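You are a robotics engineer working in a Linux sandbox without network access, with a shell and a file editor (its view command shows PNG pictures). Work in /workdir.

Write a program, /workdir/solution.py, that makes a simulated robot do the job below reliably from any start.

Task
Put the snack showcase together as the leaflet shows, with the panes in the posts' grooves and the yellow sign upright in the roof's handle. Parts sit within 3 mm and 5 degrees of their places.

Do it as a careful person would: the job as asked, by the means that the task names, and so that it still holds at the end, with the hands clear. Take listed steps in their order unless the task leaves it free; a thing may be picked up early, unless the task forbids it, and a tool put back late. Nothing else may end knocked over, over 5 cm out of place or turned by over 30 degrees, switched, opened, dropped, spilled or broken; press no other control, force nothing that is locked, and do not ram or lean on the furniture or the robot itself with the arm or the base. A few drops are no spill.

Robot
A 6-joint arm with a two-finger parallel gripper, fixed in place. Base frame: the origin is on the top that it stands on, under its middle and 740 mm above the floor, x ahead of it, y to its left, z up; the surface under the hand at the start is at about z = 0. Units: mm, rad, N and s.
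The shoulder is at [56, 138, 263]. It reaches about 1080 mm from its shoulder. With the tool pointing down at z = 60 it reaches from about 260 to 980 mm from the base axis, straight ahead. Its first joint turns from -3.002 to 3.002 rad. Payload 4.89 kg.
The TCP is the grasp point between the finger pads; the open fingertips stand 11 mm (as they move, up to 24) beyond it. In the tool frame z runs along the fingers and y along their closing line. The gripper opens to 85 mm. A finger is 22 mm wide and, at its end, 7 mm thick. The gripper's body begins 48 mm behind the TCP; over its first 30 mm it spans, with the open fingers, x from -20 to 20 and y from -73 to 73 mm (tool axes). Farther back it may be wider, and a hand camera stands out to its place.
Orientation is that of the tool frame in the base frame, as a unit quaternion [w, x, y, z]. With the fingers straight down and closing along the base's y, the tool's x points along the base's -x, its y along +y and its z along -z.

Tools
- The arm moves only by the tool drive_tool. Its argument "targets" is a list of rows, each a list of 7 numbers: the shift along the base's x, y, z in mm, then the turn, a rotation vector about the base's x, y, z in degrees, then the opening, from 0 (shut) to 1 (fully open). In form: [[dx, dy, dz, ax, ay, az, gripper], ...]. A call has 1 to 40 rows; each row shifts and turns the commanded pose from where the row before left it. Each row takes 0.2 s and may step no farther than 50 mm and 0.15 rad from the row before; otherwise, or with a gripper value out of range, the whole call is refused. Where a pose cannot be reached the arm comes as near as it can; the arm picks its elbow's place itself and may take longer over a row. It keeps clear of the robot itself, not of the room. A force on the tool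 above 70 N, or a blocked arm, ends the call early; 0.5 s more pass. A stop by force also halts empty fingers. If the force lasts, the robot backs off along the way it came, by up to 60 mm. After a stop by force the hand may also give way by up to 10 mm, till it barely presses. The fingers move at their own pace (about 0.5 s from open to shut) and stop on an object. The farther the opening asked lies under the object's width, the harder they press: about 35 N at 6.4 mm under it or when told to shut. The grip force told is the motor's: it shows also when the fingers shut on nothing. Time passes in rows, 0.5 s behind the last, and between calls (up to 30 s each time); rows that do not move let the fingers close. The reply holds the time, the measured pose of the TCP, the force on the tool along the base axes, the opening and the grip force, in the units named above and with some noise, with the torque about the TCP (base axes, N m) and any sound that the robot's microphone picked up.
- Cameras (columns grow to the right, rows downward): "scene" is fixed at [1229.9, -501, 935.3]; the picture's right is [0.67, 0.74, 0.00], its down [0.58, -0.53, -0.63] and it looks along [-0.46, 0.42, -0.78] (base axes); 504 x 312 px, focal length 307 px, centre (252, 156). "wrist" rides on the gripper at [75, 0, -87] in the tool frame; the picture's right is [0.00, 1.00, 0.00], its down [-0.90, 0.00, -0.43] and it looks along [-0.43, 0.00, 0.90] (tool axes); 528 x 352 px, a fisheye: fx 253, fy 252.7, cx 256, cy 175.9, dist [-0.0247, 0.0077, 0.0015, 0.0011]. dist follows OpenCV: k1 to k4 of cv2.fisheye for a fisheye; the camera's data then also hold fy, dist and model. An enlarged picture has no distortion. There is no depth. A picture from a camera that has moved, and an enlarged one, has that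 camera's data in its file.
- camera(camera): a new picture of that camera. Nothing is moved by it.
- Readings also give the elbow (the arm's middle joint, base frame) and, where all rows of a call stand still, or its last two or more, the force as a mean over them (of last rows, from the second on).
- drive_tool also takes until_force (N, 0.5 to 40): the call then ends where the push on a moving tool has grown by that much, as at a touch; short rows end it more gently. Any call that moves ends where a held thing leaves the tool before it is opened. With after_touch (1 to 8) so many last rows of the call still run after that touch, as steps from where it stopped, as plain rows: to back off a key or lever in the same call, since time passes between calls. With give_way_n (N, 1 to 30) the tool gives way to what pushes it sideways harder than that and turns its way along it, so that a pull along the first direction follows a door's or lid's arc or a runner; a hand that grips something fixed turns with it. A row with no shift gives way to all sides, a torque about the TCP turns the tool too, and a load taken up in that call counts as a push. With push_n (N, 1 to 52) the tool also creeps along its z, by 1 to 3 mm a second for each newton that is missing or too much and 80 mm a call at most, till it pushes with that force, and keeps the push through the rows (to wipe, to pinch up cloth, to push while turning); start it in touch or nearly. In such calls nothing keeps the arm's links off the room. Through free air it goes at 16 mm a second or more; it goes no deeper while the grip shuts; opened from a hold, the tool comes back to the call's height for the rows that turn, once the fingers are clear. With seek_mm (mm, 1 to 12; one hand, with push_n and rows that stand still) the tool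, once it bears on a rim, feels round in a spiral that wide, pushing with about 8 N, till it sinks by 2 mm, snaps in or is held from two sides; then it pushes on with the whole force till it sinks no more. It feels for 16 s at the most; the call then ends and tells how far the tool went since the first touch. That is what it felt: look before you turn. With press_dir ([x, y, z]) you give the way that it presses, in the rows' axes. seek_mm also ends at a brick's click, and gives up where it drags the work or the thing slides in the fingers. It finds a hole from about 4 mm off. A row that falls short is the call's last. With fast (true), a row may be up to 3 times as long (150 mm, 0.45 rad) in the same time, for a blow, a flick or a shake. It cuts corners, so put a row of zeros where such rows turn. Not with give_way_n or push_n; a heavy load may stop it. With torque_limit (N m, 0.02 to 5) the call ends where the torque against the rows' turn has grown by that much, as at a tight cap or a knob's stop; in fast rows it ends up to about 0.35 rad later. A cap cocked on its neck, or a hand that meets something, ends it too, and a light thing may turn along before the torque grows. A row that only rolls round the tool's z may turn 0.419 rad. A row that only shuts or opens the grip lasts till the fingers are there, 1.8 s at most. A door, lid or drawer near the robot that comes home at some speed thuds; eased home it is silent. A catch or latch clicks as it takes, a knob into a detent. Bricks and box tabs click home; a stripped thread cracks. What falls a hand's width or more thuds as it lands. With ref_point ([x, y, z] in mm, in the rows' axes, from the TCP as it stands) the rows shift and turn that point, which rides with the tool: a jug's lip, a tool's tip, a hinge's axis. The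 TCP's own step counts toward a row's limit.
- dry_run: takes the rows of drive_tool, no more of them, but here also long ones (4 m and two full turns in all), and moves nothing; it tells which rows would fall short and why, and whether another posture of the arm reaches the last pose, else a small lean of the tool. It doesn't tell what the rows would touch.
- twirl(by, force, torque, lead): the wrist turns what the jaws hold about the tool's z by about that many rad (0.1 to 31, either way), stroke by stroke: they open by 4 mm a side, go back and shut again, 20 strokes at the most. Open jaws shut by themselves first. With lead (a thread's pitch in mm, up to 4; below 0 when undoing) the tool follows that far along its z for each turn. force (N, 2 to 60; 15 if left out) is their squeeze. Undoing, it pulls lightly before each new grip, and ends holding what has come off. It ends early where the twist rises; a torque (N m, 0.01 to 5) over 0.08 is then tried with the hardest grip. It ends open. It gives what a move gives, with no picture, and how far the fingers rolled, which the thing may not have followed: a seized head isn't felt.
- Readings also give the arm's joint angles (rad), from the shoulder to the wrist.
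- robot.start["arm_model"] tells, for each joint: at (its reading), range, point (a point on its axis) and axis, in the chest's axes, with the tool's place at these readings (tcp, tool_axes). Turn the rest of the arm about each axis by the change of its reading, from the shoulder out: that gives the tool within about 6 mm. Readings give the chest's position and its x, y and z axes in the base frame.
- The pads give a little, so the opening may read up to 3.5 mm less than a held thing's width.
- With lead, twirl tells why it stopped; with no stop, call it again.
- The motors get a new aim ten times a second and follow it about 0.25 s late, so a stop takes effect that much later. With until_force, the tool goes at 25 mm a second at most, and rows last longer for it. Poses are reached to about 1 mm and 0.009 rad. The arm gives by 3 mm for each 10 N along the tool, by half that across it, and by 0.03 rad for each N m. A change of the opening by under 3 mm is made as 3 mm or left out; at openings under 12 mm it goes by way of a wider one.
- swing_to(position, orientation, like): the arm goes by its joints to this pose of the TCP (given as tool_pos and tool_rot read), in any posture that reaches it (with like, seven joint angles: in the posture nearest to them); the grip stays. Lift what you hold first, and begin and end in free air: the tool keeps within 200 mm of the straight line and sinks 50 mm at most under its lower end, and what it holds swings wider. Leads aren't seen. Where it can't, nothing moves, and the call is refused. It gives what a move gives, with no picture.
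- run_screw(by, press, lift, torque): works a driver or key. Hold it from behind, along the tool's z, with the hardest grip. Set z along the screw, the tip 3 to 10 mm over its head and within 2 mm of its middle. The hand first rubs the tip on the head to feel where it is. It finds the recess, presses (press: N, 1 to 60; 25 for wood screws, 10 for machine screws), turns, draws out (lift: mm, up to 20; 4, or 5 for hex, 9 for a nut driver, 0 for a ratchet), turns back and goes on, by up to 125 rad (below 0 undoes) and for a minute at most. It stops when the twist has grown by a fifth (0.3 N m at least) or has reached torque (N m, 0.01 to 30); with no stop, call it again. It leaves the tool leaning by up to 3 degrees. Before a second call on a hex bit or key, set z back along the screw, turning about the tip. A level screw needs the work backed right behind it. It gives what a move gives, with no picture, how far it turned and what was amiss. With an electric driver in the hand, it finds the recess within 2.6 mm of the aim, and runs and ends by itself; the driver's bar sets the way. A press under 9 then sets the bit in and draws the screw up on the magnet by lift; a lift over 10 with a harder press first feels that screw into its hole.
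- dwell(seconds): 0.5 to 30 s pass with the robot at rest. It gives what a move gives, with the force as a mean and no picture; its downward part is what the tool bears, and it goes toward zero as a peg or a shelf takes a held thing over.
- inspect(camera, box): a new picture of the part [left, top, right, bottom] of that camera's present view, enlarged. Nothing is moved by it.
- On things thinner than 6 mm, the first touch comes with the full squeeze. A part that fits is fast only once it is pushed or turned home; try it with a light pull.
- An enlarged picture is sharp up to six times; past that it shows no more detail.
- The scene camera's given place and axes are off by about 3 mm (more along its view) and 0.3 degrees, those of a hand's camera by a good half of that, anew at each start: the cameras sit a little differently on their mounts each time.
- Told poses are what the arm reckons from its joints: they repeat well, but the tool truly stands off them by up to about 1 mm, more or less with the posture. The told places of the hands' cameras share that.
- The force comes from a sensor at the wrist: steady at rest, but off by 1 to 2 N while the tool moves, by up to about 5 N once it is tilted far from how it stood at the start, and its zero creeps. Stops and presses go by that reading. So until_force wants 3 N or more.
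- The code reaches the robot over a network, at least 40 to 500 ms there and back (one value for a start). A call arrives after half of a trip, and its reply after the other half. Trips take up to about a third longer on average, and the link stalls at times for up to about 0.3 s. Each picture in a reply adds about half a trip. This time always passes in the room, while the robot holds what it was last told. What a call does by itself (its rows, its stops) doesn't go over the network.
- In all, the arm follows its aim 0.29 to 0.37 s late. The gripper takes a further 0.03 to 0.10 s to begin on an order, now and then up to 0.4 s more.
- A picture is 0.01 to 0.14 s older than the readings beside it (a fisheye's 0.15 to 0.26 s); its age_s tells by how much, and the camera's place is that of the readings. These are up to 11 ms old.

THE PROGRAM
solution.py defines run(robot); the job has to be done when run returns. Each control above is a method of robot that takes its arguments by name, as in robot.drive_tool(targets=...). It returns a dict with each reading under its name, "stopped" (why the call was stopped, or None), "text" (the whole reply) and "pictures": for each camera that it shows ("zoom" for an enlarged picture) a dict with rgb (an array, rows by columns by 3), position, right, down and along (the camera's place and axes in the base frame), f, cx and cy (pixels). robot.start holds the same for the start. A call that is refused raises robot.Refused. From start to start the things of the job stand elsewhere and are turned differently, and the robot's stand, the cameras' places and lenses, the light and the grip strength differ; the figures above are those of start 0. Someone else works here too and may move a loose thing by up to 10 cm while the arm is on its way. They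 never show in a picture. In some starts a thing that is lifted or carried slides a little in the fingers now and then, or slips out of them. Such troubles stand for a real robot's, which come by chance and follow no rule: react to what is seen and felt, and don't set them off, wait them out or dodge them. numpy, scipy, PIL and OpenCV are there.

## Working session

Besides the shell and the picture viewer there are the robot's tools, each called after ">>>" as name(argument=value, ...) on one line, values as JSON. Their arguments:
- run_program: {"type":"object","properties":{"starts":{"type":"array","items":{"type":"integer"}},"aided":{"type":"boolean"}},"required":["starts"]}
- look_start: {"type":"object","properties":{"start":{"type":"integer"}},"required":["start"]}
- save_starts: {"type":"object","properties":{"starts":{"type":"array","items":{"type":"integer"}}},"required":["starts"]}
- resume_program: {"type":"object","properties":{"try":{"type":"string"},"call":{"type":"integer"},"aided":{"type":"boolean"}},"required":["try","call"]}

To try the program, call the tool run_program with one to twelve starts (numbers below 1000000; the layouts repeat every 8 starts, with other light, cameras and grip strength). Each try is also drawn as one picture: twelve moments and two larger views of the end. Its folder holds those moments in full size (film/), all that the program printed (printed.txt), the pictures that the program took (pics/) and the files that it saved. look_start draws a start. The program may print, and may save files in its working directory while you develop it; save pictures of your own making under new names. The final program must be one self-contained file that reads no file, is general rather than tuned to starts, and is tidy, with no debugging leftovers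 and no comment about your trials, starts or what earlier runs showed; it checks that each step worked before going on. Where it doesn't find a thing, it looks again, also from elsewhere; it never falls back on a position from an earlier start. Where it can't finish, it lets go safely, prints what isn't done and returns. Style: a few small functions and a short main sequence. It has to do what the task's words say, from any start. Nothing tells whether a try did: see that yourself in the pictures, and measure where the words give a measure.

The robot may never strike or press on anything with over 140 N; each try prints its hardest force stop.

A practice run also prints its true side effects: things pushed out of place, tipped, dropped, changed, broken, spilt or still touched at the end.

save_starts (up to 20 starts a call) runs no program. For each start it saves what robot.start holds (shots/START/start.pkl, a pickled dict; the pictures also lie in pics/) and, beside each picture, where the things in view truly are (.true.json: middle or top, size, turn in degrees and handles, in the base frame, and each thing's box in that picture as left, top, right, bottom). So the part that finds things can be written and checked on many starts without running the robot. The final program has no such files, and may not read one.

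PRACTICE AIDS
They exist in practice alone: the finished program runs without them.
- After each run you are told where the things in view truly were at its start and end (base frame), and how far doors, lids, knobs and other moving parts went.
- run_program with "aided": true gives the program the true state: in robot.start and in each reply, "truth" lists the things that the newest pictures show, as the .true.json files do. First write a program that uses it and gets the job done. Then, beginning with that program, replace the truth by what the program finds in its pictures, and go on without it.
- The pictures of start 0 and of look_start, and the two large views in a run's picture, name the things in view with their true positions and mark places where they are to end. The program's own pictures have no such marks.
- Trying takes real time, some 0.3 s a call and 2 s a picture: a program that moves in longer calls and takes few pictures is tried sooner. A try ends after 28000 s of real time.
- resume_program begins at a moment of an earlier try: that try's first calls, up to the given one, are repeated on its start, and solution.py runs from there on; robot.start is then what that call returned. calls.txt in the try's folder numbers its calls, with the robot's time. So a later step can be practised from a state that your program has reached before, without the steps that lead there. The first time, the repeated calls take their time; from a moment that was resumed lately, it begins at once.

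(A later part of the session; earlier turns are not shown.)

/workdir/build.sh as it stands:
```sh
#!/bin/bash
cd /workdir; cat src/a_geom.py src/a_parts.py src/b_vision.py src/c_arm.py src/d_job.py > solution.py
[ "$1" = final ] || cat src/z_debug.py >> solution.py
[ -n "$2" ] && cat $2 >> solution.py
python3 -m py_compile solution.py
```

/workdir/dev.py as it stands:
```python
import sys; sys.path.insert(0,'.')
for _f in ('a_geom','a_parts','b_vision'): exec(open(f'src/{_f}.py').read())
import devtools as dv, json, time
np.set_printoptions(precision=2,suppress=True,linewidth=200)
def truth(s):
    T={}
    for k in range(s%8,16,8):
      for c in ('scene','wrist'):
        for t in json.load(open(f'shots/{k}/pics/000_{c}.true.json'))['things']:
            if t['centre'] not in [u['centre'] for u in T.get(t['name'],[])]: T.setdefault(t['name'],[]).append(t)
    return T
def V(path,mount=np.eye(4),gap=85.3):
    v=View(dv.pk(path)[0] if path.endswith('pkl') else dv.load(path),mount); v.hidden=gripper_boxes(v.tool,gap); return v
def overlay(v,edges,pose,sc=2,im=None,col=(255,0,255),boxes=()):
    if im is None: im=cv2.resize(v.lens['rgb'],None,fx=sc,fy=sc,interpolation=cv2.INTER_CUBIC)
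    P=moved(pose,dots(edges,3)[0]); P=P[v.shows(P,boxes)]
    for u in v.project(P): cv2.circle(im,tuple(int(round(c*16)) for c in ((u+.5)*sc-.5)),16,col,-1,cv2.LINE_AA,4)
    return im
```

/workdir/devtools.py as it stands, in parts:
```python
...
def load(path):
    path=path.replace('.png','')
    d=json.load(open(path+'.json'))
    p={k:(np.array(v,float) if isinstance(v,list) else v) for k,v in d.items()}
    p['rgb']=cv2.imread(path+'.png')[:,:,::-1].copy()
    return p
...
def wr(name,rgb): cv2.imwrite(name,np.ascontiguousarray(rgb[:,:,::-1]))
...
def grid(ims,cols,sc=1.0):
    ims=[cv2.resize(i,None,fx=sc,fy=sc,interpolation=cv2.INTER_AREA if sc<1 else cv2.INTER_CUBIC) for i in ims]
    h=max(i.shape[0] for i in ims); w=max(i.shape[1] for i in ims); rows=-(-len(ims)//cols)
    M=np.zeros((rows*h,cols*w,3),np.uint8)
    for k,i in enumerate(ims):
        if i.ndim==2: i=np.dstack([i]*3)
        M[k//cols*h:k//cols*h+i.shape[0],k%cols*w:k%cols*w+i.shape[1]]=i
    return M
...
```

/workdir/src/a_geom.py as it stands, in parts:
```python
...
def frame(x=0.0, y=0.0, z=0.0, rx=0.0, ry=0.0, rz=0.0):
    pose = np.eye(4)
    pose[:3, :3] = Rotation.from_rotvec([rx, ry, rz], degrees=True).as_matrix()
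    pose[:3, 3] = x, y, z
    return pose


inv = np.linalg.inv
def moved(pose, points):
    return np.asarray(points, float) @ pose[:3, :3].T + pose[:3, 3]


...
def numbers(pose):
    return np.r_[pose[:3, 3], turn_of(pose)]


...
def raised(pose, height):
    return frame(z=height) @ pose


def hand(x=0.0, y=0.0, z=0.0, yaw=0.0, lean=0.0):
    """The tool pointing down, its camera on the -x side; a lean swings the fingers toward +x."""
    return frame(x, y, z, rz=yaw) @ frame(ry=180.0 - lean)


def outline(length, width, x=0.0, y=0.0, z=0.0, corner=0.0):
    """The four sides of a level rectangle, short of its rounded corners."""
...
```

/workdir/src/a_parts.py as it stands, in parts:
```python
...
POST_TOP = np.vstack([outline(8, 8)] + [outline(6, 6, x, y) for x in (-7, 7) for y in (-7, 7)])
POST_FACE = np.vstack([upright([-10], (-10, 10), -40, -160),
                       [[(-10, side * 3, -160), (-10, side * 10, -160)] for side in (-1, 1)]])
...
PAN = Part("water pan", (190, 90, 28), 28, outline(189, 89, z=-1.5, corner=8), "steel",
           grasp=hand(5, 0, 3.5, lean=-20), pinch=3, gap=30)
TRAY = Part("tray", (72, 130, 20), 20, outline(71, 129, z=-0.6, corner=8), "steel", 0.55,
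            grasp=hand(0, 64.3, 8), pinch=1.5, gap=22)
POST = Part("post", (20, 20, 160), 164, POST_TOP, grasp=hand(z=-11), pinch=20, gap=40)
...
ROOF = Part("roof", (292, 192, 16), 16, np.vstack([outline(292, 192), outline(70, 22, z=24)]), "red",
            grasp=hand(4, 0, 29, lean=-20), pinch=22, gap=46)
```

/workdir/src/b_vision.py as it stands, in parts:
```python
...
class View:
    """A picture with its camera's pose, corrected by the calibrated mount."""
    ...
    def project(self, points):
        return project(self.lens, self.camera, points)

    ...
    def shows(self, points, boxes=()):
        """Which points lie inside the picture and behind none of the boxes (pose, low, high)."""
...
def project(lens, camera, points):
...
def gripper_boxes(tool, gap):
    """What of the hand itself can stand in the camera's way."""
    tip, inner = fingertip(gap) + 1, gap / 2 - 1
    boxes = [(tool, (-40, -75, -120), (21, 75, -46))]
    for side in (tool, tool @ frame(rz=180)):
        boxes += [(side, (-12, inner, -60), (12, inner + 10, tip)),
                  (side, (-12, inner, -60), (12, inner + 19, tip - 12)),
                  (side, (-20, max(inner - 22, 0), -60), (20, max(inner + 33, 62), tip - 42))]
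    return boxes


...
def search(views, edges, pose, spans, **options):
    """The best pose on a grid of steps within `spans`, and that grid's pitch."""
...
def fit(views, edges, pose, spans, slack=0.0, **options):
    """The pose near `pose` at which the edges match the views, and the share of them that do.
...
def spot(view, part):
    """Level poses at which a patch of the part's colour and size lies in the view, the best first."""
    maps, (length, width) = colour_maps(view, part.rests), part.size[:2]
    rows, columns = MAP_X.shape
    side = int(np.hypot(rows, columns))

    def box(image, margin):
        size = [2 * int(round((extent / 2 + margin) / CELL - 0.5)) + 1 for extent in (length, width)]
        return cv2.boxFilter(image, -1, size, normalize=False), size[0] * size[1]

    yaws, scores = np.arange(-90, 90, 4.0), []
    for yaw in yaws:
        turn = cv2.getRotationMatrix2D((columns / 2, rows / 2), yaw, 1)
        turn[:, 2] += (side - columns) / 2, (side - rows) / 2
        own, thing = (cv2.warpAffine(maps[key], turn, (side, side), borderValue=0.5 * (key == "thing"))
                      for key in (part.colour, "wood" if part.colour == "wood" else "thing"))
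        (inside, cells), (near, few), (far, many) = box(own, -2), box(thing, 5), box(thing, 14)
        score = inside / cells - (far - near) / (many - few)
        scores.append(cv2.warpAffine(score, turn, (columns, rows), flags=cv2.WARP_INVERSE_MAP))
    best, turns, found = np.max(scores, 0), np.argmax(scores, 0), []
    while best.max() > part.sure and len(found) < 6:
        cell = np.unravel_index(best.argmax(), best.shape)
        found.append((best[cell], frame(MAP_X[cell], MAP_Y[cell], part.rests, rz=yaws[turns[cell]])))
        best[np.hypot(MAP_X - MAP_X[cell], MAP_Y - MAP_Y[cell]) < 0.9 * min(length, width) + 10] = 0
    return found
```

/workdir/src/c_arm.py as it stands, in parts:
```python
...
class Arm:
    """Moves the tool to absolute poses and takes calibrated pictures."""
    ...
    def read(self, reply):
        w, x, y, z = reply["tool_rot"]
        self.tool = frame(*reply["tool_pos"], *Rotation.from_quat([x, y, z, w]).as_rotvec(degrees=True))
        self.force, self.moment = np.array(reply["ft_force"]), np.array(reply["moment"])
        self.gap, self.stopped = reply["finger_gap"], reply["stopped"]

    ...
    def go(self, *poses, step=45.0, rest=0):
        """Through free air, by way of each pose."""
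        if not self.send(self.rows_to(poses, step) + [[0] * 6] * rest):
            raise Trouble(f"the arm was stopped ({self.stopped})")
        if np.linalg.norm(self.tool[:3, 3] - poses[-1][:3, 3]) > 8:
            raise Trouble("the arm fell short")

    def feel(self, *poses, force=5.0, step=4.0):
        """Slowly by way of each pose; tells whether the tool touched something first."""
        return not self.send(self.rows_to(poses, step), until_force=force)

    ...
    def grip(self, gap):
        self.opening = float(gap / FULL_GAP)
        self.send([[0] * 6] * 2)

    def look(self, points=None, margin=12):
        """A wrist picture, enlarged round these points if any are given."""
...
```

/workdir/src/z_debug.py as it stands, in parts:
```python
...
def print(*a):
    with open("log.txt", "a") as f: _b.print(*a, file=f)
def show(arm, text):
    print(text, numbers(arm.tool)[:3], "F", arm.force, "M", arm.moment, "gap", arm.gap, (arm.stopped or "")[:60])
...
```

View /workdir/tmp/m.png

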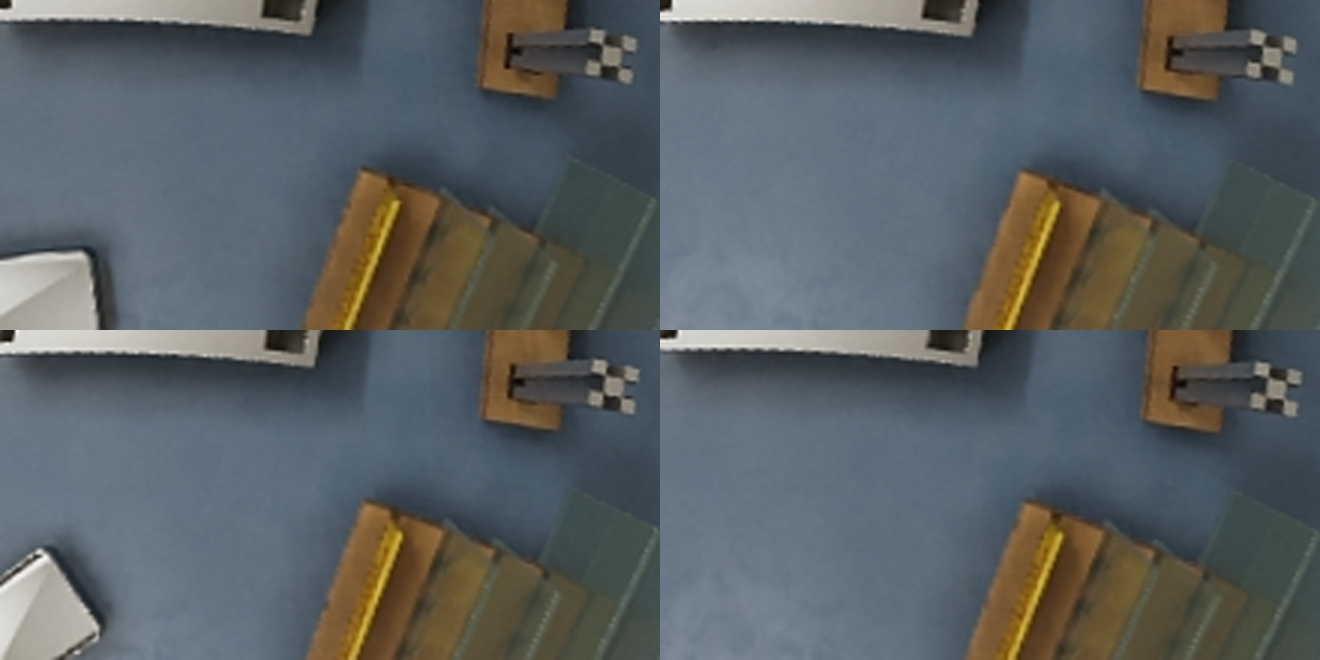

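```bash
cd /workdir && cat > tmp/x.py <<'E'
def run(robot):
    robot.camera(camera="wrist")
E
./build.sh dev tmp/x.py
```

```text
(no output)
```

>>> resume_program(try="runs/012_start4", call=87)

```text
start 4: the program ran to its end; ended at 170 s after 1 calls; force stops 0; side effects: none; picture: runs/013_start4/film.png
truly, at the start (base frame, mm): showcase base middle [592.0, -176.0, 29.0], turned -9.0 degrees; water pan middle [298.0, -34.0, 14.0], turned -6.0 degrees; snack tray middle [816.0, -262.0, 10.0], turned -5.0 degrees; snack tray middle [915.0, -306.0, 10.0], turned 1.0 degrees; snack tray middle [1040.0, -283.0, 10.0], turned 22.0 degrees; corner post middle [576.0, 28.0, 84.0], turned -3.0 degrees; corner post middle [636.0, 25.0, 84.0], turned -3.0 degrees; corner post middle [696.0, 21.0, 84.0], turned -3.0 degrees; corner post middle [756.0, 18.0, 84.0], turned -3.0 degrees; short pane middle [917.0, -45.0, 70.0], turned -19.0 degrees; short pane middle [927.0, -14.0, 70.0], turned -19.0 degrees; long pane middle [938.0, 18.0, 70.0], turned -19.0 degrees; long pane middle [948.0, 49.0, 70.0], turned -19.0 degrees; showcase roof middle [254.0, -238.0, 20.0], turned 6.0 degrees; snack sign middle [906.0, -78.0, 36.0], turned -19.0 degrees; post block middle [666.0, 23.0, 12.0], turned -3.0 degrees
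truly, at the end (base frame, mm): showcase base middle [592.0, -176.0, 29.0], turned -9.0 degrees; water pan middle [592.0, -176.0, 36.0], turned -9.0 degrees; snack tray middle [594.0, -176.0, 62.0], turned -9.0 degrees; snack tray middle [514.0, -170.0, 62.0], turned -9.0 degrees; snack tray middle [1040.0, -283.0, 10.0], turned 22.0 degrees; corner post middle [576.0, 28.0, 84.0], turned -3.0 degrees; corner post middle [636.0, 25.0, 84.0], turned -3.0 degrees; corner post middle [696.0, 21.0, 84.0], turned -3.0 degrees; corner post middle [756.0, 18.0, 84.0], turned -3.0 degrees; short pane middle [917.0, -45.0, 70.0], turned -19.0 degrees; short pane middle [927.0, -14.0, 70.0], turned -19.0 degrees; long pane middle [938.0, 18.0, 70.0], turned -19.0 degrees; long pane middle [948.0, 49.0, 70.0], turned -19.0 degrees; showcase roof middle [254.0, -238.0, 20.0], turned 6.0 degrees; snack sign middle [906.0, -78.0, 36.0], turned -19.0 degrees; post block middle [666.0, 23.0, 12.0], turned -3.0 degrees
```

```bash
cd /workdir; cd runs/012_start1; ls pics | grep png | tail -32 | tr '\n' ' '; python3 - <<'E'
import glob,cv2,sys
sys.path.insert(0,'/workdir')
import devtools as dv, numpy as np
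W=sorted(glob.glob('pics/*wrist.png'))[-6:]
Z=[f for f in sorted(glob.glob('pics/*zoom.png')) if cv2.imread(f).shape[0]==312]
print(W,Z)
ims=[cv2.resize(cv2.imread(f),(528,528)) for f in ('fit019.jpg','fit025.jpg')]+[cv2.resize(cv2.imread('fit030.jpg'),(528,528))]
r1=np.hstack(ims)
r2=np.hstack([cv2.imread(W[i]) for i in (0,2,5)])
r3=np.hstack([cv2.resize(cv2.imread(Z[i]),(528,327)) for i in (0,2,3)])
cv2.imwrite('../../tmp/m.png',cv2.resize(np.vstack([r1,r2,r3]),None,fx=.9,fy=.9,interpolation=cv2.INTER_AREA))
E
```

```text
199_zoom.png 202_zoom.png 210_zoom.png 218_zoom.png 222_zoom.png 234_zoom.png 247_zoom.png 248_zoom.png 262_wrist.png 263_zoom.png 276_zoom.png 277_zoom.png 284_wrist.png 285_zoom.png 294_zoom.png 295_zoom.png 304_wrist.png 305_zoom.png 313_zoom.png 314_zoom.png 322_wrist.png 323_zoom.png 335_zoom.png 339_zoom.png 349_wrist.png 351_zoom.png 359_zoom.png 362_zoom.png 363_zoom.png 371_wrist.png 372_zoom.png 382_zoom.png ['pics/262_wrist.png', 'pics/284_wrist.png', 'pics/304_wrist.png', 'pics/322_wrist.png', 'pics/349_wrist.png', 'pics/371_wrist.png'] ['pics/263_zoom.png', 'pics/285_zoom.png', 'pics/305_zoom.png', 'pics/323_zoom.png', 'pics/372_zoom.png']
```

View /workdir/tmp/m.png

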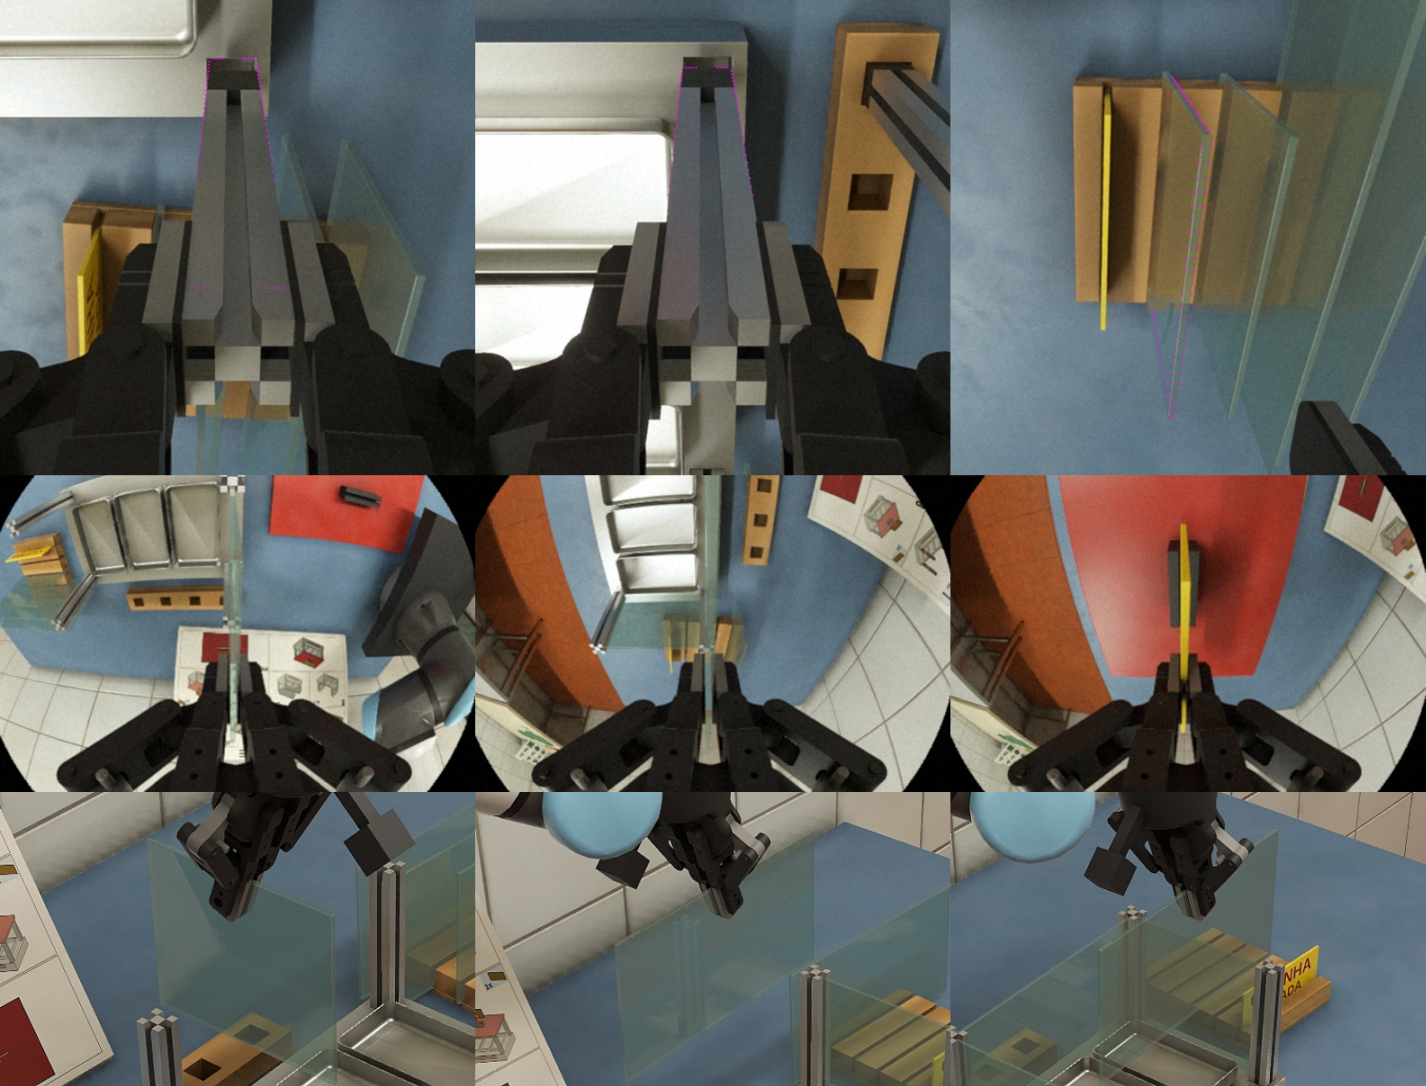

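```bash
cd /workdir && python3 - <<'E'
s=open('/workdir/src/b_vision.py').read()
s=s.replace("(side, (-20, max(inner - 22, 0), -60)","(side, (-20, max(inner - 22, min(inner, 10)), -60)")
open('/workdir/src/b_vision.py','w').write(s)
E
cat >> dev.py <<'E'
import glob,re
def runinfo(d):
    L=open(d+'/log.txt').read()
    return frame(*map(float,re.search(r'mount \[(.*?)\]',L)[1].split()[:6])), frame(*map(float,re.search(r'base \[(.*?)\]',L)[1].split()))
E
cat > tmp/t.py <<'E'
exec(open('dev.py').read())
for s in range(16): print(dv.load(f'shots/{s}/pics/000_scene')['position'],end=' ')
print()
ims=[]
for d in ('runs/012_start1','runs/012_start4'):
    M,base=runinfo(d)
    for f in sorted(glob.glob(d+'/pics/*zoom.png')):
        p=dv.load(f)
        if p['rgb'].shape[0]==312: continue
        v=View(p,M); z=v.tool[2,3]; l=moved(inv(base),v.tool[:3,3]); lean=np.degrees(np.arcsin(v.tool[0,2]))
        part=None
        if abs(z-212)<3 and abs(abs(l[0])-130)<3: part,gap,E=POST,20,np.vstack([POST_TOP,POST_FACE])
        elif abs(z-111)<3 and abs(l[1]-64)<3: part,gap,E=TRAY,3,TRAY.edges
        elif abs(z-256)<4 and abs(l[0]-4)<3 and lean<-15: part,gap,E=ROOF,22,ROOF.edges
        elif abs(z-104)<3 and abs(l[0]-5)<3 and lean<-15: part,gap,E=PAN,3,PAN.edges
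        if not part: continue
        v.hidden=gripper_boxes(v.tool,gap)
        e=moved(inv(part.grasp),E)
        pose,sup=fit([v],e,v.tool,(10,0,10,0,10,0),np.array((0,.3,0,.7,0,.5)),spacing=1.5 if part is POST else 5)
        print(f[5:],part.name,numbers(inv(v.tool)@pose),round(sup,2))
        if d[-1]=='4' or part is ROOF: ims.append(overlay(v,e,pose,1))
dv.wr('tmp/m.png',dv.grid([ims[i] for i in (0,1,2,5,6,8)],3,.85))
E
python3 tmp/t.py
```

```text
[1229.9 -501.   935.3] [-264.3 -829.6  930.7] [  42.5 -546.7  882. ] [1629.2 -410.9 1075.8] [ 984.7 -690.2 1016.4] [1381.6 -527.8 1216.9] [1224.5 -526.3  956.7] [1652.  -446.  1018.1] [1165.  -417.3 1020.8] [1201.7 -556.2  907.8] [ 871.6 -493.2 1130.9] [1345.3 -472.3  822.5] [1261.  -658.7  838.2] [1228.3 -474.6  889. ] [1316.7 -756.6  710.9] [1353.9 -327.9  855.1] 
012_start1/pics/041_zoom.png water pan [-1.   -0.04  3.63 -0.02  0.97 -0.03] 0.95
012_start1/pics/068_zoom.png tray [-0.3  -0.18  1.4   0.11  0.14 -0.05] 1.0
012_start1/pics/100_zoom.png tray [-0.48 -0.15  1.25  0.06  0.36 -0.03] 0.97
012_start1/pics/142_zoom.png tray [-0.78 -0.15  1.32  0.09  0.32 -0.04] 0.97
012_start1/pics/165_zoom.png post [ 0.26 -0.14 -1.16 -0.11 -0.12 -0.03] 0.94
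012_start1/pics/185_zoom.png post [ 0.27 -0.13 -1.48 -0.02 -0.26 -0.06] 0.98
012_start1/pics/210_zoom.png post [ 1.03 -0.06 -1.42  0.14 -0.28  0.08] 0.98
012_start1/pics/234_zoom.png post [ 0.28 -0.06 -0.91  0.21 -0.11 -0.05] 0.99
012_start1/pics/351_zoom.png roof [ 2.83  0.05  3.73  0.    0.34 -0.18] 0.93
012_start4/pics/040_zoom.png water pan [-0.43 -0.06  3.76  0.17 -0.46 -0.06] 1.0
012_start4/pics/071_zoom.png tray [-0.84 -0.08  0.63 -0.14  0.29  0.11] 1.0
012_start4/pics/102_zoom.png tray [ 2.91 -0.02 -5.94 -0.19  5.82  0.05] 0.98
012_start4/pics/139_zoom.png tray [ 0.64 -0.04  0.   -0.13  0.26  0.12] 0.98
012_start4/pics/216_zoom.png post [ 0.14 -0.02 -2.26  0.01 -0.34 -0.1 ] 1.0
012_start4/pics/236_zoom.png post [ 0.21 -0.04 -0.99 -0.05 -0.61  0.04] 0.98
012_start4/pics/260_zoom.png post [ 0.04  0.05 -1.64  0.21 -0.4   0.06] 1.0
012_start4/pics/381_zoom.png roof [-0.1   0.05  2.9  -0.24 -0.17 -0.03] 0.96
```

View /workdir/tmp/m.png

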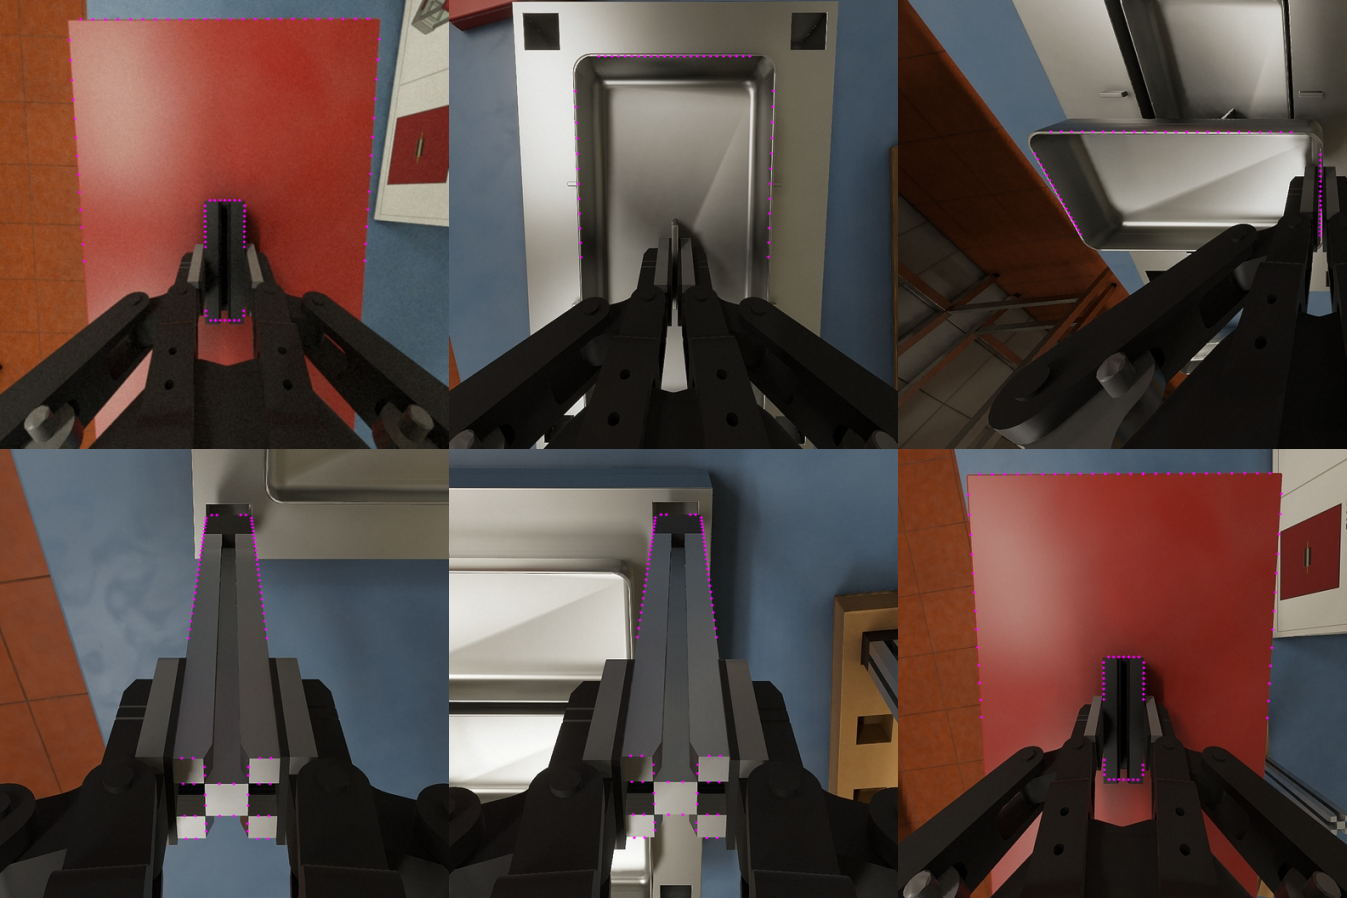

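```bash
cd /workdir && cp src/d_job.py tmp/d_job_draft.py && cat > tmp/t.py <<'E'
exec(open('dev.py').read())
# measure tray/pan/roof shape details with multi-view data
d='runs/012_start4'; M,base=runinfo(d)
v=V(d+'/pics/071_zoom',M,3); v.hidden=[]
T=v.tool@frame(-0.84,-0.08,0.63,-0.14,0.29,0.11)@inv(TRAY.grasp)
im=overlay(v,outline(71,129,z=-.6,corner=8),T,2)
for z,c in ((-17,(255,0,0)),(-20,(0,255,0))): im=overlay(v,outline(72,130,z=z,corner=8)[2:3],T,2,im,c)
im2=cv2.resize(v.lens['rgb'],None,fx=2,fy=2)
X,Y=np.meshgrid(np.arange(-60,60,1.),np.arange(-80,80,1.)); P=moved(T,np.stack([X,Y,0*X],-1).reshape(-1,3))
v.hidden=gripper_boxes(v.tool,3)
for u in v.project(P[~v.shows(P)])[::3]: cv2.circle(im2,tuple(int(c) for c in u*2),1,(255,0,255),-1)
dv.wr('tmp/m.png',np.hstack([im[150:750,250:],im2[150:750,250:]]))
E
python3 tmp/t.py
```

```text
(no output)
```

View /workdir/tmp/m.png

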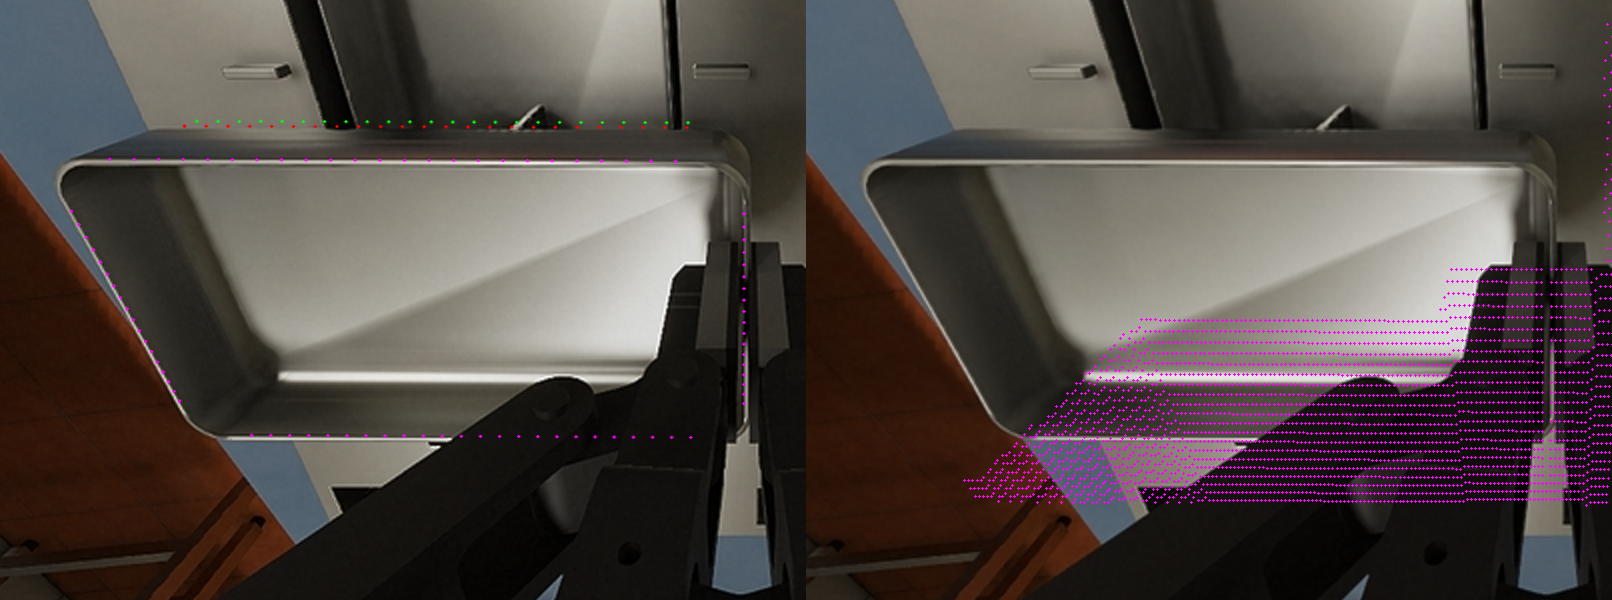

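```bash
cd /workdir && cat > src/a_parts.py <<'E'
# ---------------------------------------------------------------- the robot and the parts

CAMERA = frame(75, 0, -86.7, ry=-25.47) @ frame(rz=90)
FULL_GAP = 85.3
LONGEST_STRETCH = 806.0                  # from shoulder to wrist, with the elbow still a little bent
PLATE_FRONT, PLATE_SIDE = 150.0, -215.0  # the robot's own foot plate overhangs the table up to here
NO_EDGES = np.zeros((0, 2, 3))


@dataclass(eq=False)
class Part:
    name: str
    size: tuple
    rests: float                # the height of its own frame where it waits
    edges: np.ndarray           # seen from above
    front: np.ndarray = None    # further edges that show once the hand is at it
    colour: str = ""
    lookout: int = 0            # where the search for it begins
    grasp: np.ndarray = None    # the tool's pose in the part's frame
    gap: float = FULL_GAP       # the opening with which the fingers come and go
    sinks: float = 0.0          # how far it goes down past the first edge that it can meet

    def __post_init__(self):
        self.close_edges = self.edges if self.front is None else np.vstack([self.edges, self.front])
        self.corners = np.vstack([outline(*self.size[:2], z=z)[:2] for z in (0, -self.size[2])]).reshape(-1, 3)


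def upright(xs, ys, top, bottom):
    return np.array([[(x, y, top), (x, y, bottom)] for x in xs for y in ys], float)


def sheet(name, length, thickness, height, depth, sinks):
    """A pane or the sign, standing in the rack."""
    ends, faces = (-length / 2, length / 2), (-thickness / 2, thickness / 2)
    return Part(name, (length, thickness, height), height + 6,
                np.vstack([outline(length, thickness), upright(ends, faces, 0, 20 - height)]),
                outline(length, thickness, z=-height)[:2], grasp=hand(z=-depth, lean=20), gap=16, sinks=sinks)


SOCKETS = [(x, y) for x in (130, -130) for y in (80, -80)]
HOLES = (90, 30, -30, -90)
FINGERS = np.array([edge for y in (-42.6, 42.6) for edge in (
    [(-11, y, -24), (-11, y, 6)], [(-8, y, 10.4), (8, y, 10.4)], [(11, y * 1.02, 10.4), (11, y * 1.16, 10.4)])])

BASE = Part("base", (293.7, 193.7, 52), 52,
            np.vstack([outline(293.7, 193.7), outline(196.4, 96.8)] + [outline(20.9, 20.9, *at) for at in SOCKETS]),
            colour="steel", lookout=1)
BLOCK = Part("post block", (230, 44, 24), 24, outline(230, 44), colour="wood", lookout=1)
RACK = Part("pane rack", (140, 170, 26), 26, outline(140, 170), colour="wood", lookout=2)
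PAN = Part("water pan", (190, 90, 28), 28, outline(190, 90, z=-6, corner=8),
           colour="steel", grasp=hand(5, 0, 4, lean=-20), gap=30, sinks=30)
TRAY = Part("tray", (72, 130, 20), 20, outline(71, 129, z=-0.8, corner=8), outline(72, 110, z=-15.5)[2:3],
            colour="steel", lookout=2, gap=20, sinks=20)
POST = Part("post", (20, 20, 160), 164,
            np.vstack([outline(8, 8)] + [outline(6, 6, x, y) for x in (-7, 7) for y in (-7, 7)]),
            np.vstack([upright([-10], (-10, 10), -40, -160), outline(20, 20, z=-160)[2:3]]),
            grasp=hand(z=-11), gap=40, sinks=30)
SHORT_PANE = sheet("short pane", 150, 4, 127, 5, 130)
LONG_PANE = sheet("long pane", 250, 4, 127, 5, 130)
SIGN = sheet("sign", 130, 3, 60, 0, 14)
ROOF = Part("roof", (292, 192, 13), 13, np.vstack([outline(292, 192), outline(70, 22, z=24)]),
            colour="red", grasp=hand(4, 0, 32, lean=-20), gap=46, sinks=10)
SLOTS = {SIGN: (-66,), SHORT_PANE: (-33, 0), LONG_PANE: (33, 66)}

# Each part with its place in the base's frame.
PLAN = [(PAN, frame(z=-2)),
        *[(TRAY, frame(x, 0, 20)) for x in (0, -78.3, 78.3)],
        *[(POST, frame(x, y, 130)) for x, y in SOCKETS],
        *[(SHORT_PANE, frame(x, 0, 127, rz=90)) for x in (-130, 130)],
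        *[(LONG_PANE, frame(0, y, 127)) for y in (80, -80)],
        (ROOF, frame(z=133)),
        (SIGN, frame(z=206))]


E
python3 - <<'E'
s=open('/workdir/src/b_vision.py').read()
i=s.index("    for side in (tool, tool @ frame(rz=180)):"); j=s.index("    return boxes")
s=s[:i]+'''    knuckle = np.linspace((inner + 28, tip - 43), (68, -54), 4)
    for side in (tool, tool @ frame(rz=180)):
        boxes += [(side, (-12, inner, -60), (12, inner + 10, tip)),
                  (side, (-12, inner, -60), (12, inner + 19, tip - 12)),
                  (side, (-20, max(inner - 22, min(inner, 10)), -60), (20, inner + 20, tip - 42))]
        boxes += [(side, (-14, inner, -60), (14, y, z)) for y, z in knuckle]
'''+s[j:]
s=s.replace("best.max() > part.sure","best.max() > 0.45")
open('/workdir/src/b_vision.py','w').write(s)
E
cat > tmp/t.py <<'E'
exec(open('dev.py').read())
ims=[]
for d in ('runs/012_start1','runs/012_start4'):
    M,base=runinfo(d)
    for f in sorted(glob.glob(d+'/pics/*zoom.png')):
        p=dv.load(f)
        if p['rgb'].shape[0]==312: continue
        v=View(p,M); z=v.tool[2,3]; l=moved(inv(base),v.tool[:3,3]); lean=np.degrees(np.arcsin(v.tool[0,2]))
        part=None
        if abs(z-212)<3 and abs(abs(l[0])-130)<3: part,gap=POST,20
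        elif abs(z-111)<3 and abs(l[1]-64)<3: part,gap=TRAY,3; TRAY.grasp=hand(0,64.3,8)
        elif abs(z-256)<4 and abs(l[0]-4)<3 and lean<-15: part,gap=ROOF,22
        elif abs(z-104)<3 and abs(l[0]-5)<3 and lean<-15: part,gap=PAN,3
        if not part: continue
        v.hidden=gripper_boxes(v.tool,gap)
        e=moved(inv(part.grasp),part.close_edges)
        pose,sup=fit([v],e,v.tool,(10,0,10,0,10,0),np.array((0,.3,0,.7,0,.5)),spacing=1.5 if part is POST else 4)
        print(f[5:],part.name,numbers(inv(v.tool)@pose),round(sup,2))
def mask(v,gap):
    im=v.lens['rgb'].copy(); X,Y=np.meshgrid(np.arange(-200,200,2.),np.arange(-300,300,2.)); P=moved(v.tool,np.stack([X,Y,0*X+40],-1).reshape(-1,3))
    v.hidden=[]; a=v.shows(P); v.hidden=gripper_boxes(v.tool,gap)
    for u in v.project(P[a&~v.shows(P)])[::3]: im[int(u[1]),int(u[0])]=(255,0,255)
    return im
M,base=runinfo('runs/012_start4')
dv.wr('tmp/m.png',np.hstack([mask(V('runs/012_start4/pics/%s_wrist'%n,M),g)[130:] for n,g in (('053',85.3),('152',40),('279',4))]))
E
python3 tmp/t.py
```

```text
012_start1/pics/041_zoom.png water pan [ 1.39 -0.05  0.6   0.32 -0.14 -0.15] 0.98
012_start1/pics/068_zoom.png tray [ 0.16 -0.17  0.12 -0.33 -0.16 -0.27] 0.97
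012_start1/pics/100_zoom.png tray [ 0.1  -0.17 -0.19 -0.46  0.12 -0.31] 0.97
012_start1/pics/142_zoom.png tray [-0.37 -0.17  0.19 -0.3   0.06 -0.24] 0.97
012_start1/pics/165_zoom.png post [ 0.3  -0.17 -1.28 -0.15 -0.61 -0.03] 0.94
012_start1/pics/185_zoom.png post [ 0.28 -0.13 -1.49 -0.02 -0.27 -0.07] 0.98
012_start1/pics/210_zoom.png post [ 1.06 -0.06 -1.46  0.14 -0.31  0.1 ] 0.99
012_start1/pics/234_zoom.png post [ 0.28 -0.06 -0.91  0.21 -0.11 -0.03] 0.98
012_start1/pics/351_zoom.png roof [ 3.79  0.06  0.86 -0.01  0.35 -0.2 ] 0.93
012_start4/pics/040_zoom.png water pan [ 1.03 -0.09  0.36  0.16 -0.47 -0.03] 0.94
012_start4/pics/071_zoom.png tray [-0.42 -0.11 -0.45 -0.51  0.11 -0.08] 1.0
012_start4/pics/102_zoom.png tray [-0.09 -0.07 -0.8  -0.59  0.21 -0.15] 0.99
012_start4/pics/139_zoom.png tray [ 0.61 -0.04  0.04 -0.37  0.25 -0.02] 0.98
012_start4/pics/216_zoom.png post [ 0.15 -0.02 -2.26  0.01 -0.35 -0.1 ] 0.99
012_start4/pics/236_zoom.png post [ 0.23 -0.04 -1.01 -0.05 -0.63  0.04] 0.98
012_start4/pics/260_zoom.png post [ 0.04  0.05 -1.65  0.21 -0.42  0.07] 1.0
012_start4/pics/381_zoom.png roof [ 0.94  0.02 -0.05 -0.25 -0.2  -0.02] 0.94
```

View /workdir/tmp/m.png

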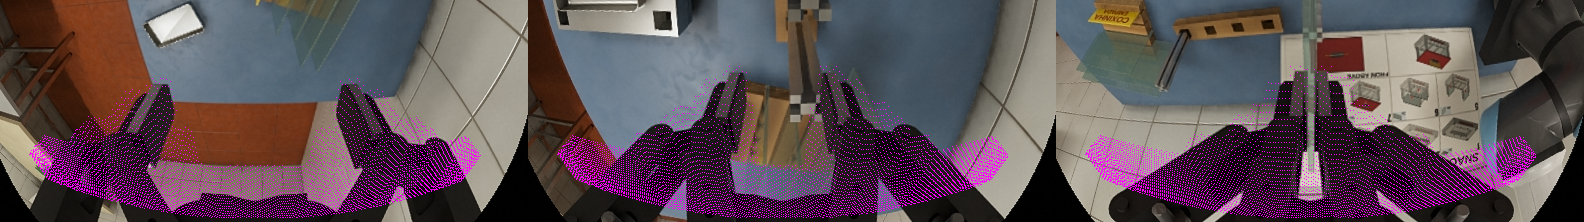

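```bash
cd /workdir && cat > tmp/x.py <<'E'
def run(robot):
    arm = Arm(robot)
    arm.grip(0)
    for name,start,end in (("base",hand(650,-250,55),hand(650,-205,55)),("block",hand(720,54,36),hand(680,54,36)),("rack",hand(850,-160,36),hand(850,-120,36))):
        arm.go(raised(arm.tool,260-arm.tool[2,3]),raised(start,220),start)
        print(name,arm.feel(end,force=20,step=2)); show(arm,name)
        arm.go(start)
    arm.go(raised(arm.tool,200),hand(700,-100,400)); arm.look()
E
./build.sh dev tmp/x.py
```

```text
(no output)
```

>>> run_program(starts=[1])

```text
start 1: the program crashed; ended at 3 s after 2 calls; force stops 1, the hardest at 70 N; side effects: none; picture: runs/014_start1/film.png
truly, at the start (base frame, mm): showcase base middle [599.0, -116.0, 29.0], turned 2.0 degrees; water pan middle [268.0, -2.0, 14.0], turned 15.0 degrees; snack tray middle [811.0, -232.0, 10.0], turned 6.0 degrees; snack tray middle [917.0, -243.0, 10.0], turned -5.0 degrees; snack tray middle [1079.0, -191.0, 10.0], turned 19.0 degrees; corner post middle [475.0, 49.0, 84.0], turned 1.0 degrees; corner post middle [535.0, 50.0, 84.0], turned 1.0 degrees; corner post middle [595.0, 51.0, 84.0], turned 1.0 degrees; corner post middle [655.0, 53.0, 84.0], turned 1.0 degrees; short pane middle [890.0, -72.0, 70.0], turned -3.0 degrees; short pane middle [892.0, -39.0, 70.0], turned -3.0 degrees; long pane middle [894.0, -6.0, 70.0], turned -3.0 degrees; long pane middle [896.0, 27.0, 70.0], turned -3.0 degrees; showcase roof middle [261.0, -189.0, 20.0], turned 2.0 degrees; snack sign middle [888.0, -107.0, 36.0], turned -3.0 degrees; leaflet middle [376.0, 244.0, 133.0], turned -2.0 degrees
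truly, at the end (base frame, mm): showcase base middle [599.0, -116.0, 29.0], turned 2.0 degrees; water pan middle [268.0, -2.0, 14.0], turned 15.0 degrees; snack tray middle [811.0, -232.0, 10.0], turned 6.0 degrees; snack tray middle [917.0, -243.0, 10.0], turned -5.0 degrees; snack tray middle [1079.0, -191.0, 10.0], turned 19.0 degrees; corner post middle [475.0, 49.0, 84.0], turned 1.0 degrees; corner post middle [535.0, 50.0, 84.0], turned 1.0 degrees; corner post middle [595.0, 51.0, 84.0], turned 1.0 degrees; corner post middle [655.0, 53.0, 84.0], turned 1.0 degrees; short pane middle [890.0, -72.0, 70.0], turned -3.0 degrees; short pane middle [892.0, -39.0, 70.0], turned -3.0 degrees; long pane middle [894.0, -6.0, 70.0], turned -3.0 degrees; long pane middle [896.0, 27.0, 70.0], turned -3.0 degrees; showcase roof middle [261.0, -189.0, 20.0], turned 2.0 degrees; snack sign middle [888.0, -107.0, 36.0], turned -3.0 degrees; leaflet middle [375.0, 238.0, 133.0], turned -2.0 degrees
Traceback (most recent call last):
  File "solution.py", line 755, in run
    arm.go(raised(arm.tool,260-arm.tool[2,3]),raised(start,220),start)
    ~~~~~~^^^^^^^^^^^^^^^^^^^^^^^^^^^^^^^^^^^^^^^^^^^^^^^^^^^^^^^^^^^^
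  File "solution.py", line 396, in go
    raise Trouble(f"the arm was stopped ({self.stopped})")
<run_path>.Trouble: the arm was stopped (stopped in row 4: the force on the tool passed its limit at 70 N (the readings are from after the stop); the commanded pose is now the measured one)
```

```bash
cd /workdir && cat $(ls -d runs/*_start1 | tail -1)/log.txt
```

```text
cat: runs/014_start1/log.txt: No such file or directory
```

```bash
cd /workdir && python3 -c "
import pickle
for s in range(16):
    r=pickle.load(open(f'shots/{s}/start.pkl','rb')); print(s,r['tool_pos'],r['tool_rot'],r['chest position'] if 'chest position' in r else '')
"; sed -i 's/arm.go(raised(arm.tool,260-arm.tool\[2,3\])/arm.go(raised(arm.tool,360-arm.tool[2,3])/; s/raised(start,220)/raised(start,300)/' tmp/x.py; ./build.sh dev tmp/x.py
```

```text
0 [567.5, 150.3, 295.6] [0.0, 0.0, 1.0, 0.0] [0.1, 0.0, 263.0]
1 [364.4, 303.5, 328.6] [0.0, 0.0, 1.0, 0.0] [0.1, -0.0, 262.9]
2 [380.7, 257.3, 328.1] [0.001, 0.002, 1.0, 0.0] [-0.0, -0.1, 263.2]
3 [618.7, -156.6, 270.6] [0.0, 0.0, 1.0, 0.001] [-0.1, 0.1, 262.9]
4 [504.5, -275.6, 274.2] [0.001, 0.0, 1.0, 0.0] [0.1, -0.1, 263.0]
5 [395.7, -490.6, 269.7] [0.0, 0.0, 1.0, 0.0] [-0.3, 0.1, 262.9]
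6 [402.5, -409.2, 278.1] [-0.001, -0.001, 1.0, -0.001] [0.0, 0.1, 263.2]
7 [567.2, -202.2, 356.2] [-0.001, 0.0, 1.0, 0.0] [-0.1, 0.1, 263.1]
8 [441.6, -344.4, 322.5] [0.0, 0.001, 1.0, 0.0] [-0.1, -0.0, 262.8]
9 [425.2, -123.4, 356.4] [-0.001, 0.0, 1.0, -0.001] [0.1, 0.1, 263.2]
10 [548.7, -265.3, 289.0] [0.0, 0.0, 1.0, 0.0] [0.1, -0.2, 263.0]
11 [464.3, -132.8, 337.4] [0.0, 0.0, 1.0, 0.0] [-0.0, -0.1, 262.9]
12 [349.4, -444.0, 348.9] [0.0, -0.001, 1.0, 0.0] [0.0, 0.0, 263.2]
13 [458.7, -27.9, 263.7] [0.001, 0.0, 1.0, 0.0] [0.2, 0.0, 262.9]
14 [536.7, 14.0, 284.6] [0.0, 0.0, 1.0, 0.0] [-0.0, -0.1, 263.1]
15 [443.2, -333.8, 345.7] [0.0, 0.0, 1.0, 0.0] [0.0, 0.0, 263.1]
```

>>> run_program(starts=[1])

```text
start 1: the program crashed; ended at 21 s after 5 calls; force stops 1, the hardest at 70 N; side effects: sw post3 is still touched; picture: runs/015_start1/film.png
truly, at the start (base frame, mm): showcase base middle [599.0, -116.0, 29.0], turned 2.0 degrees; water pan middle [268.0, -2.0, 14.0], turned 15.0 degrees; snack tray middle [811.0, -232.0, 10.0], turned 6.0 degrees; snack tray middle [917.0, -243.0, 10.0], turned -5.0 degrees; snack tray middle [1079.0, -191.0, 10.0], turned 19.0 degrees; corner post middle [475.0, 49.0, 84.0], turned 1.0 degrees; corner post middle [535.0, 50.0, 84.0], turned 1.0 degrees; corner post middle [595.0, 51.0, 84.0], turned 1.0 degrees; corner post middle [655.0, 53.0, 84.0], turned 1.0 degrees; short pane middle [890.0, -72.0, 70.0], turned -3.0 degrees; short pane middle [892.0, -39.0, 70.0], turned -3.0 degrees; long pane middle [894.0, -6.0, 70.0], turned -3.0 degrees; long pane middle [896.0, 27.0, 70.0], turned -3.0 degrees; showcase roof middle [261.0, -189.0, 20.0], turned 2.0 degrees; snack sign middle [888.0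, -107.0, 36.0], turned -3.0 degrees; leaflet middle [376.0, 244.0, 133.0], turned -2.0 degrees
truly, at the end (base frame, mm): showcase base middle [598.0, -102.0, 29.0], turned 4.0 degrees; water pan middle [268.0, -2.0, 14.0], turned 15.0 degrees; snack tray middle [811.0, -232.0, 10.0], turned 6.0 degrees; snack tray middle [917.0, -243.0, 10.0], turned -5.0 degrees; snack tray middle [1079.0, -191.0, 10.0], turned 19.0 degrees; corner post middle [475.0, 49.0, 84.0], turned 1.0 degrees; corner post middle [535.0, 50.0, 84.0], turned 1.0 degrees; corner post middle [595.0, 51.0, 84.0], turned 1.0 degrees; corner post middle [661.0, 53.0, 84.0], turned 1.0 degrees; short pane middle [890.0, -72.0, 70.0], turned -3.0 degrees; short pane middle [892.0, -39.0, 70.0], turned -3.0 degrees; long pane middle [894.0, -6.0, 70.0], turned -3.0 degrees; long pane middle [896.0, 27.0, 70.0], turned -3.0 degrees; showcase roof middle [261.0, -189.0, 20.0], turned 2.0 degrees; snack sign middle [888.0, -107.0, 36.0], turned -3.0 degrees; post block middle [565.0, 51.0, 12.0], turned 1.0 degrees
Traceback (most recent call last):
  File "solution.py", line 755, in run
    arm.go(raised(arm.tool,360-arm.tool[2,3]),raised(start,300),start)
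    ~~~~~~^^^^^^^^^^^^^^^^^^^^^^^^^^^^^^^^^^^^^^^^^^^^^^^^^^^^^^^^^^^^
  File "solution.py", line 396, in go
    raise Trouble(f"the arm was stopped ({self.stopped})")
<run_path>.Trouble: the arm was stopped (stopped in row 24: the force on the tool passed its limit at 70 N (the readings are from after the stop); the commanded pose is now the measured one)
```

```bash
cd /workdir && cat $(ls -d runs/*_start1 | tail -1)/log.txt
```

```text
base False
base [ 650.7 -208.1   56.4] F [ 0.2 -9.1  2.7] M [ 0.04 -0.06  0.04] gap 0.0 
```

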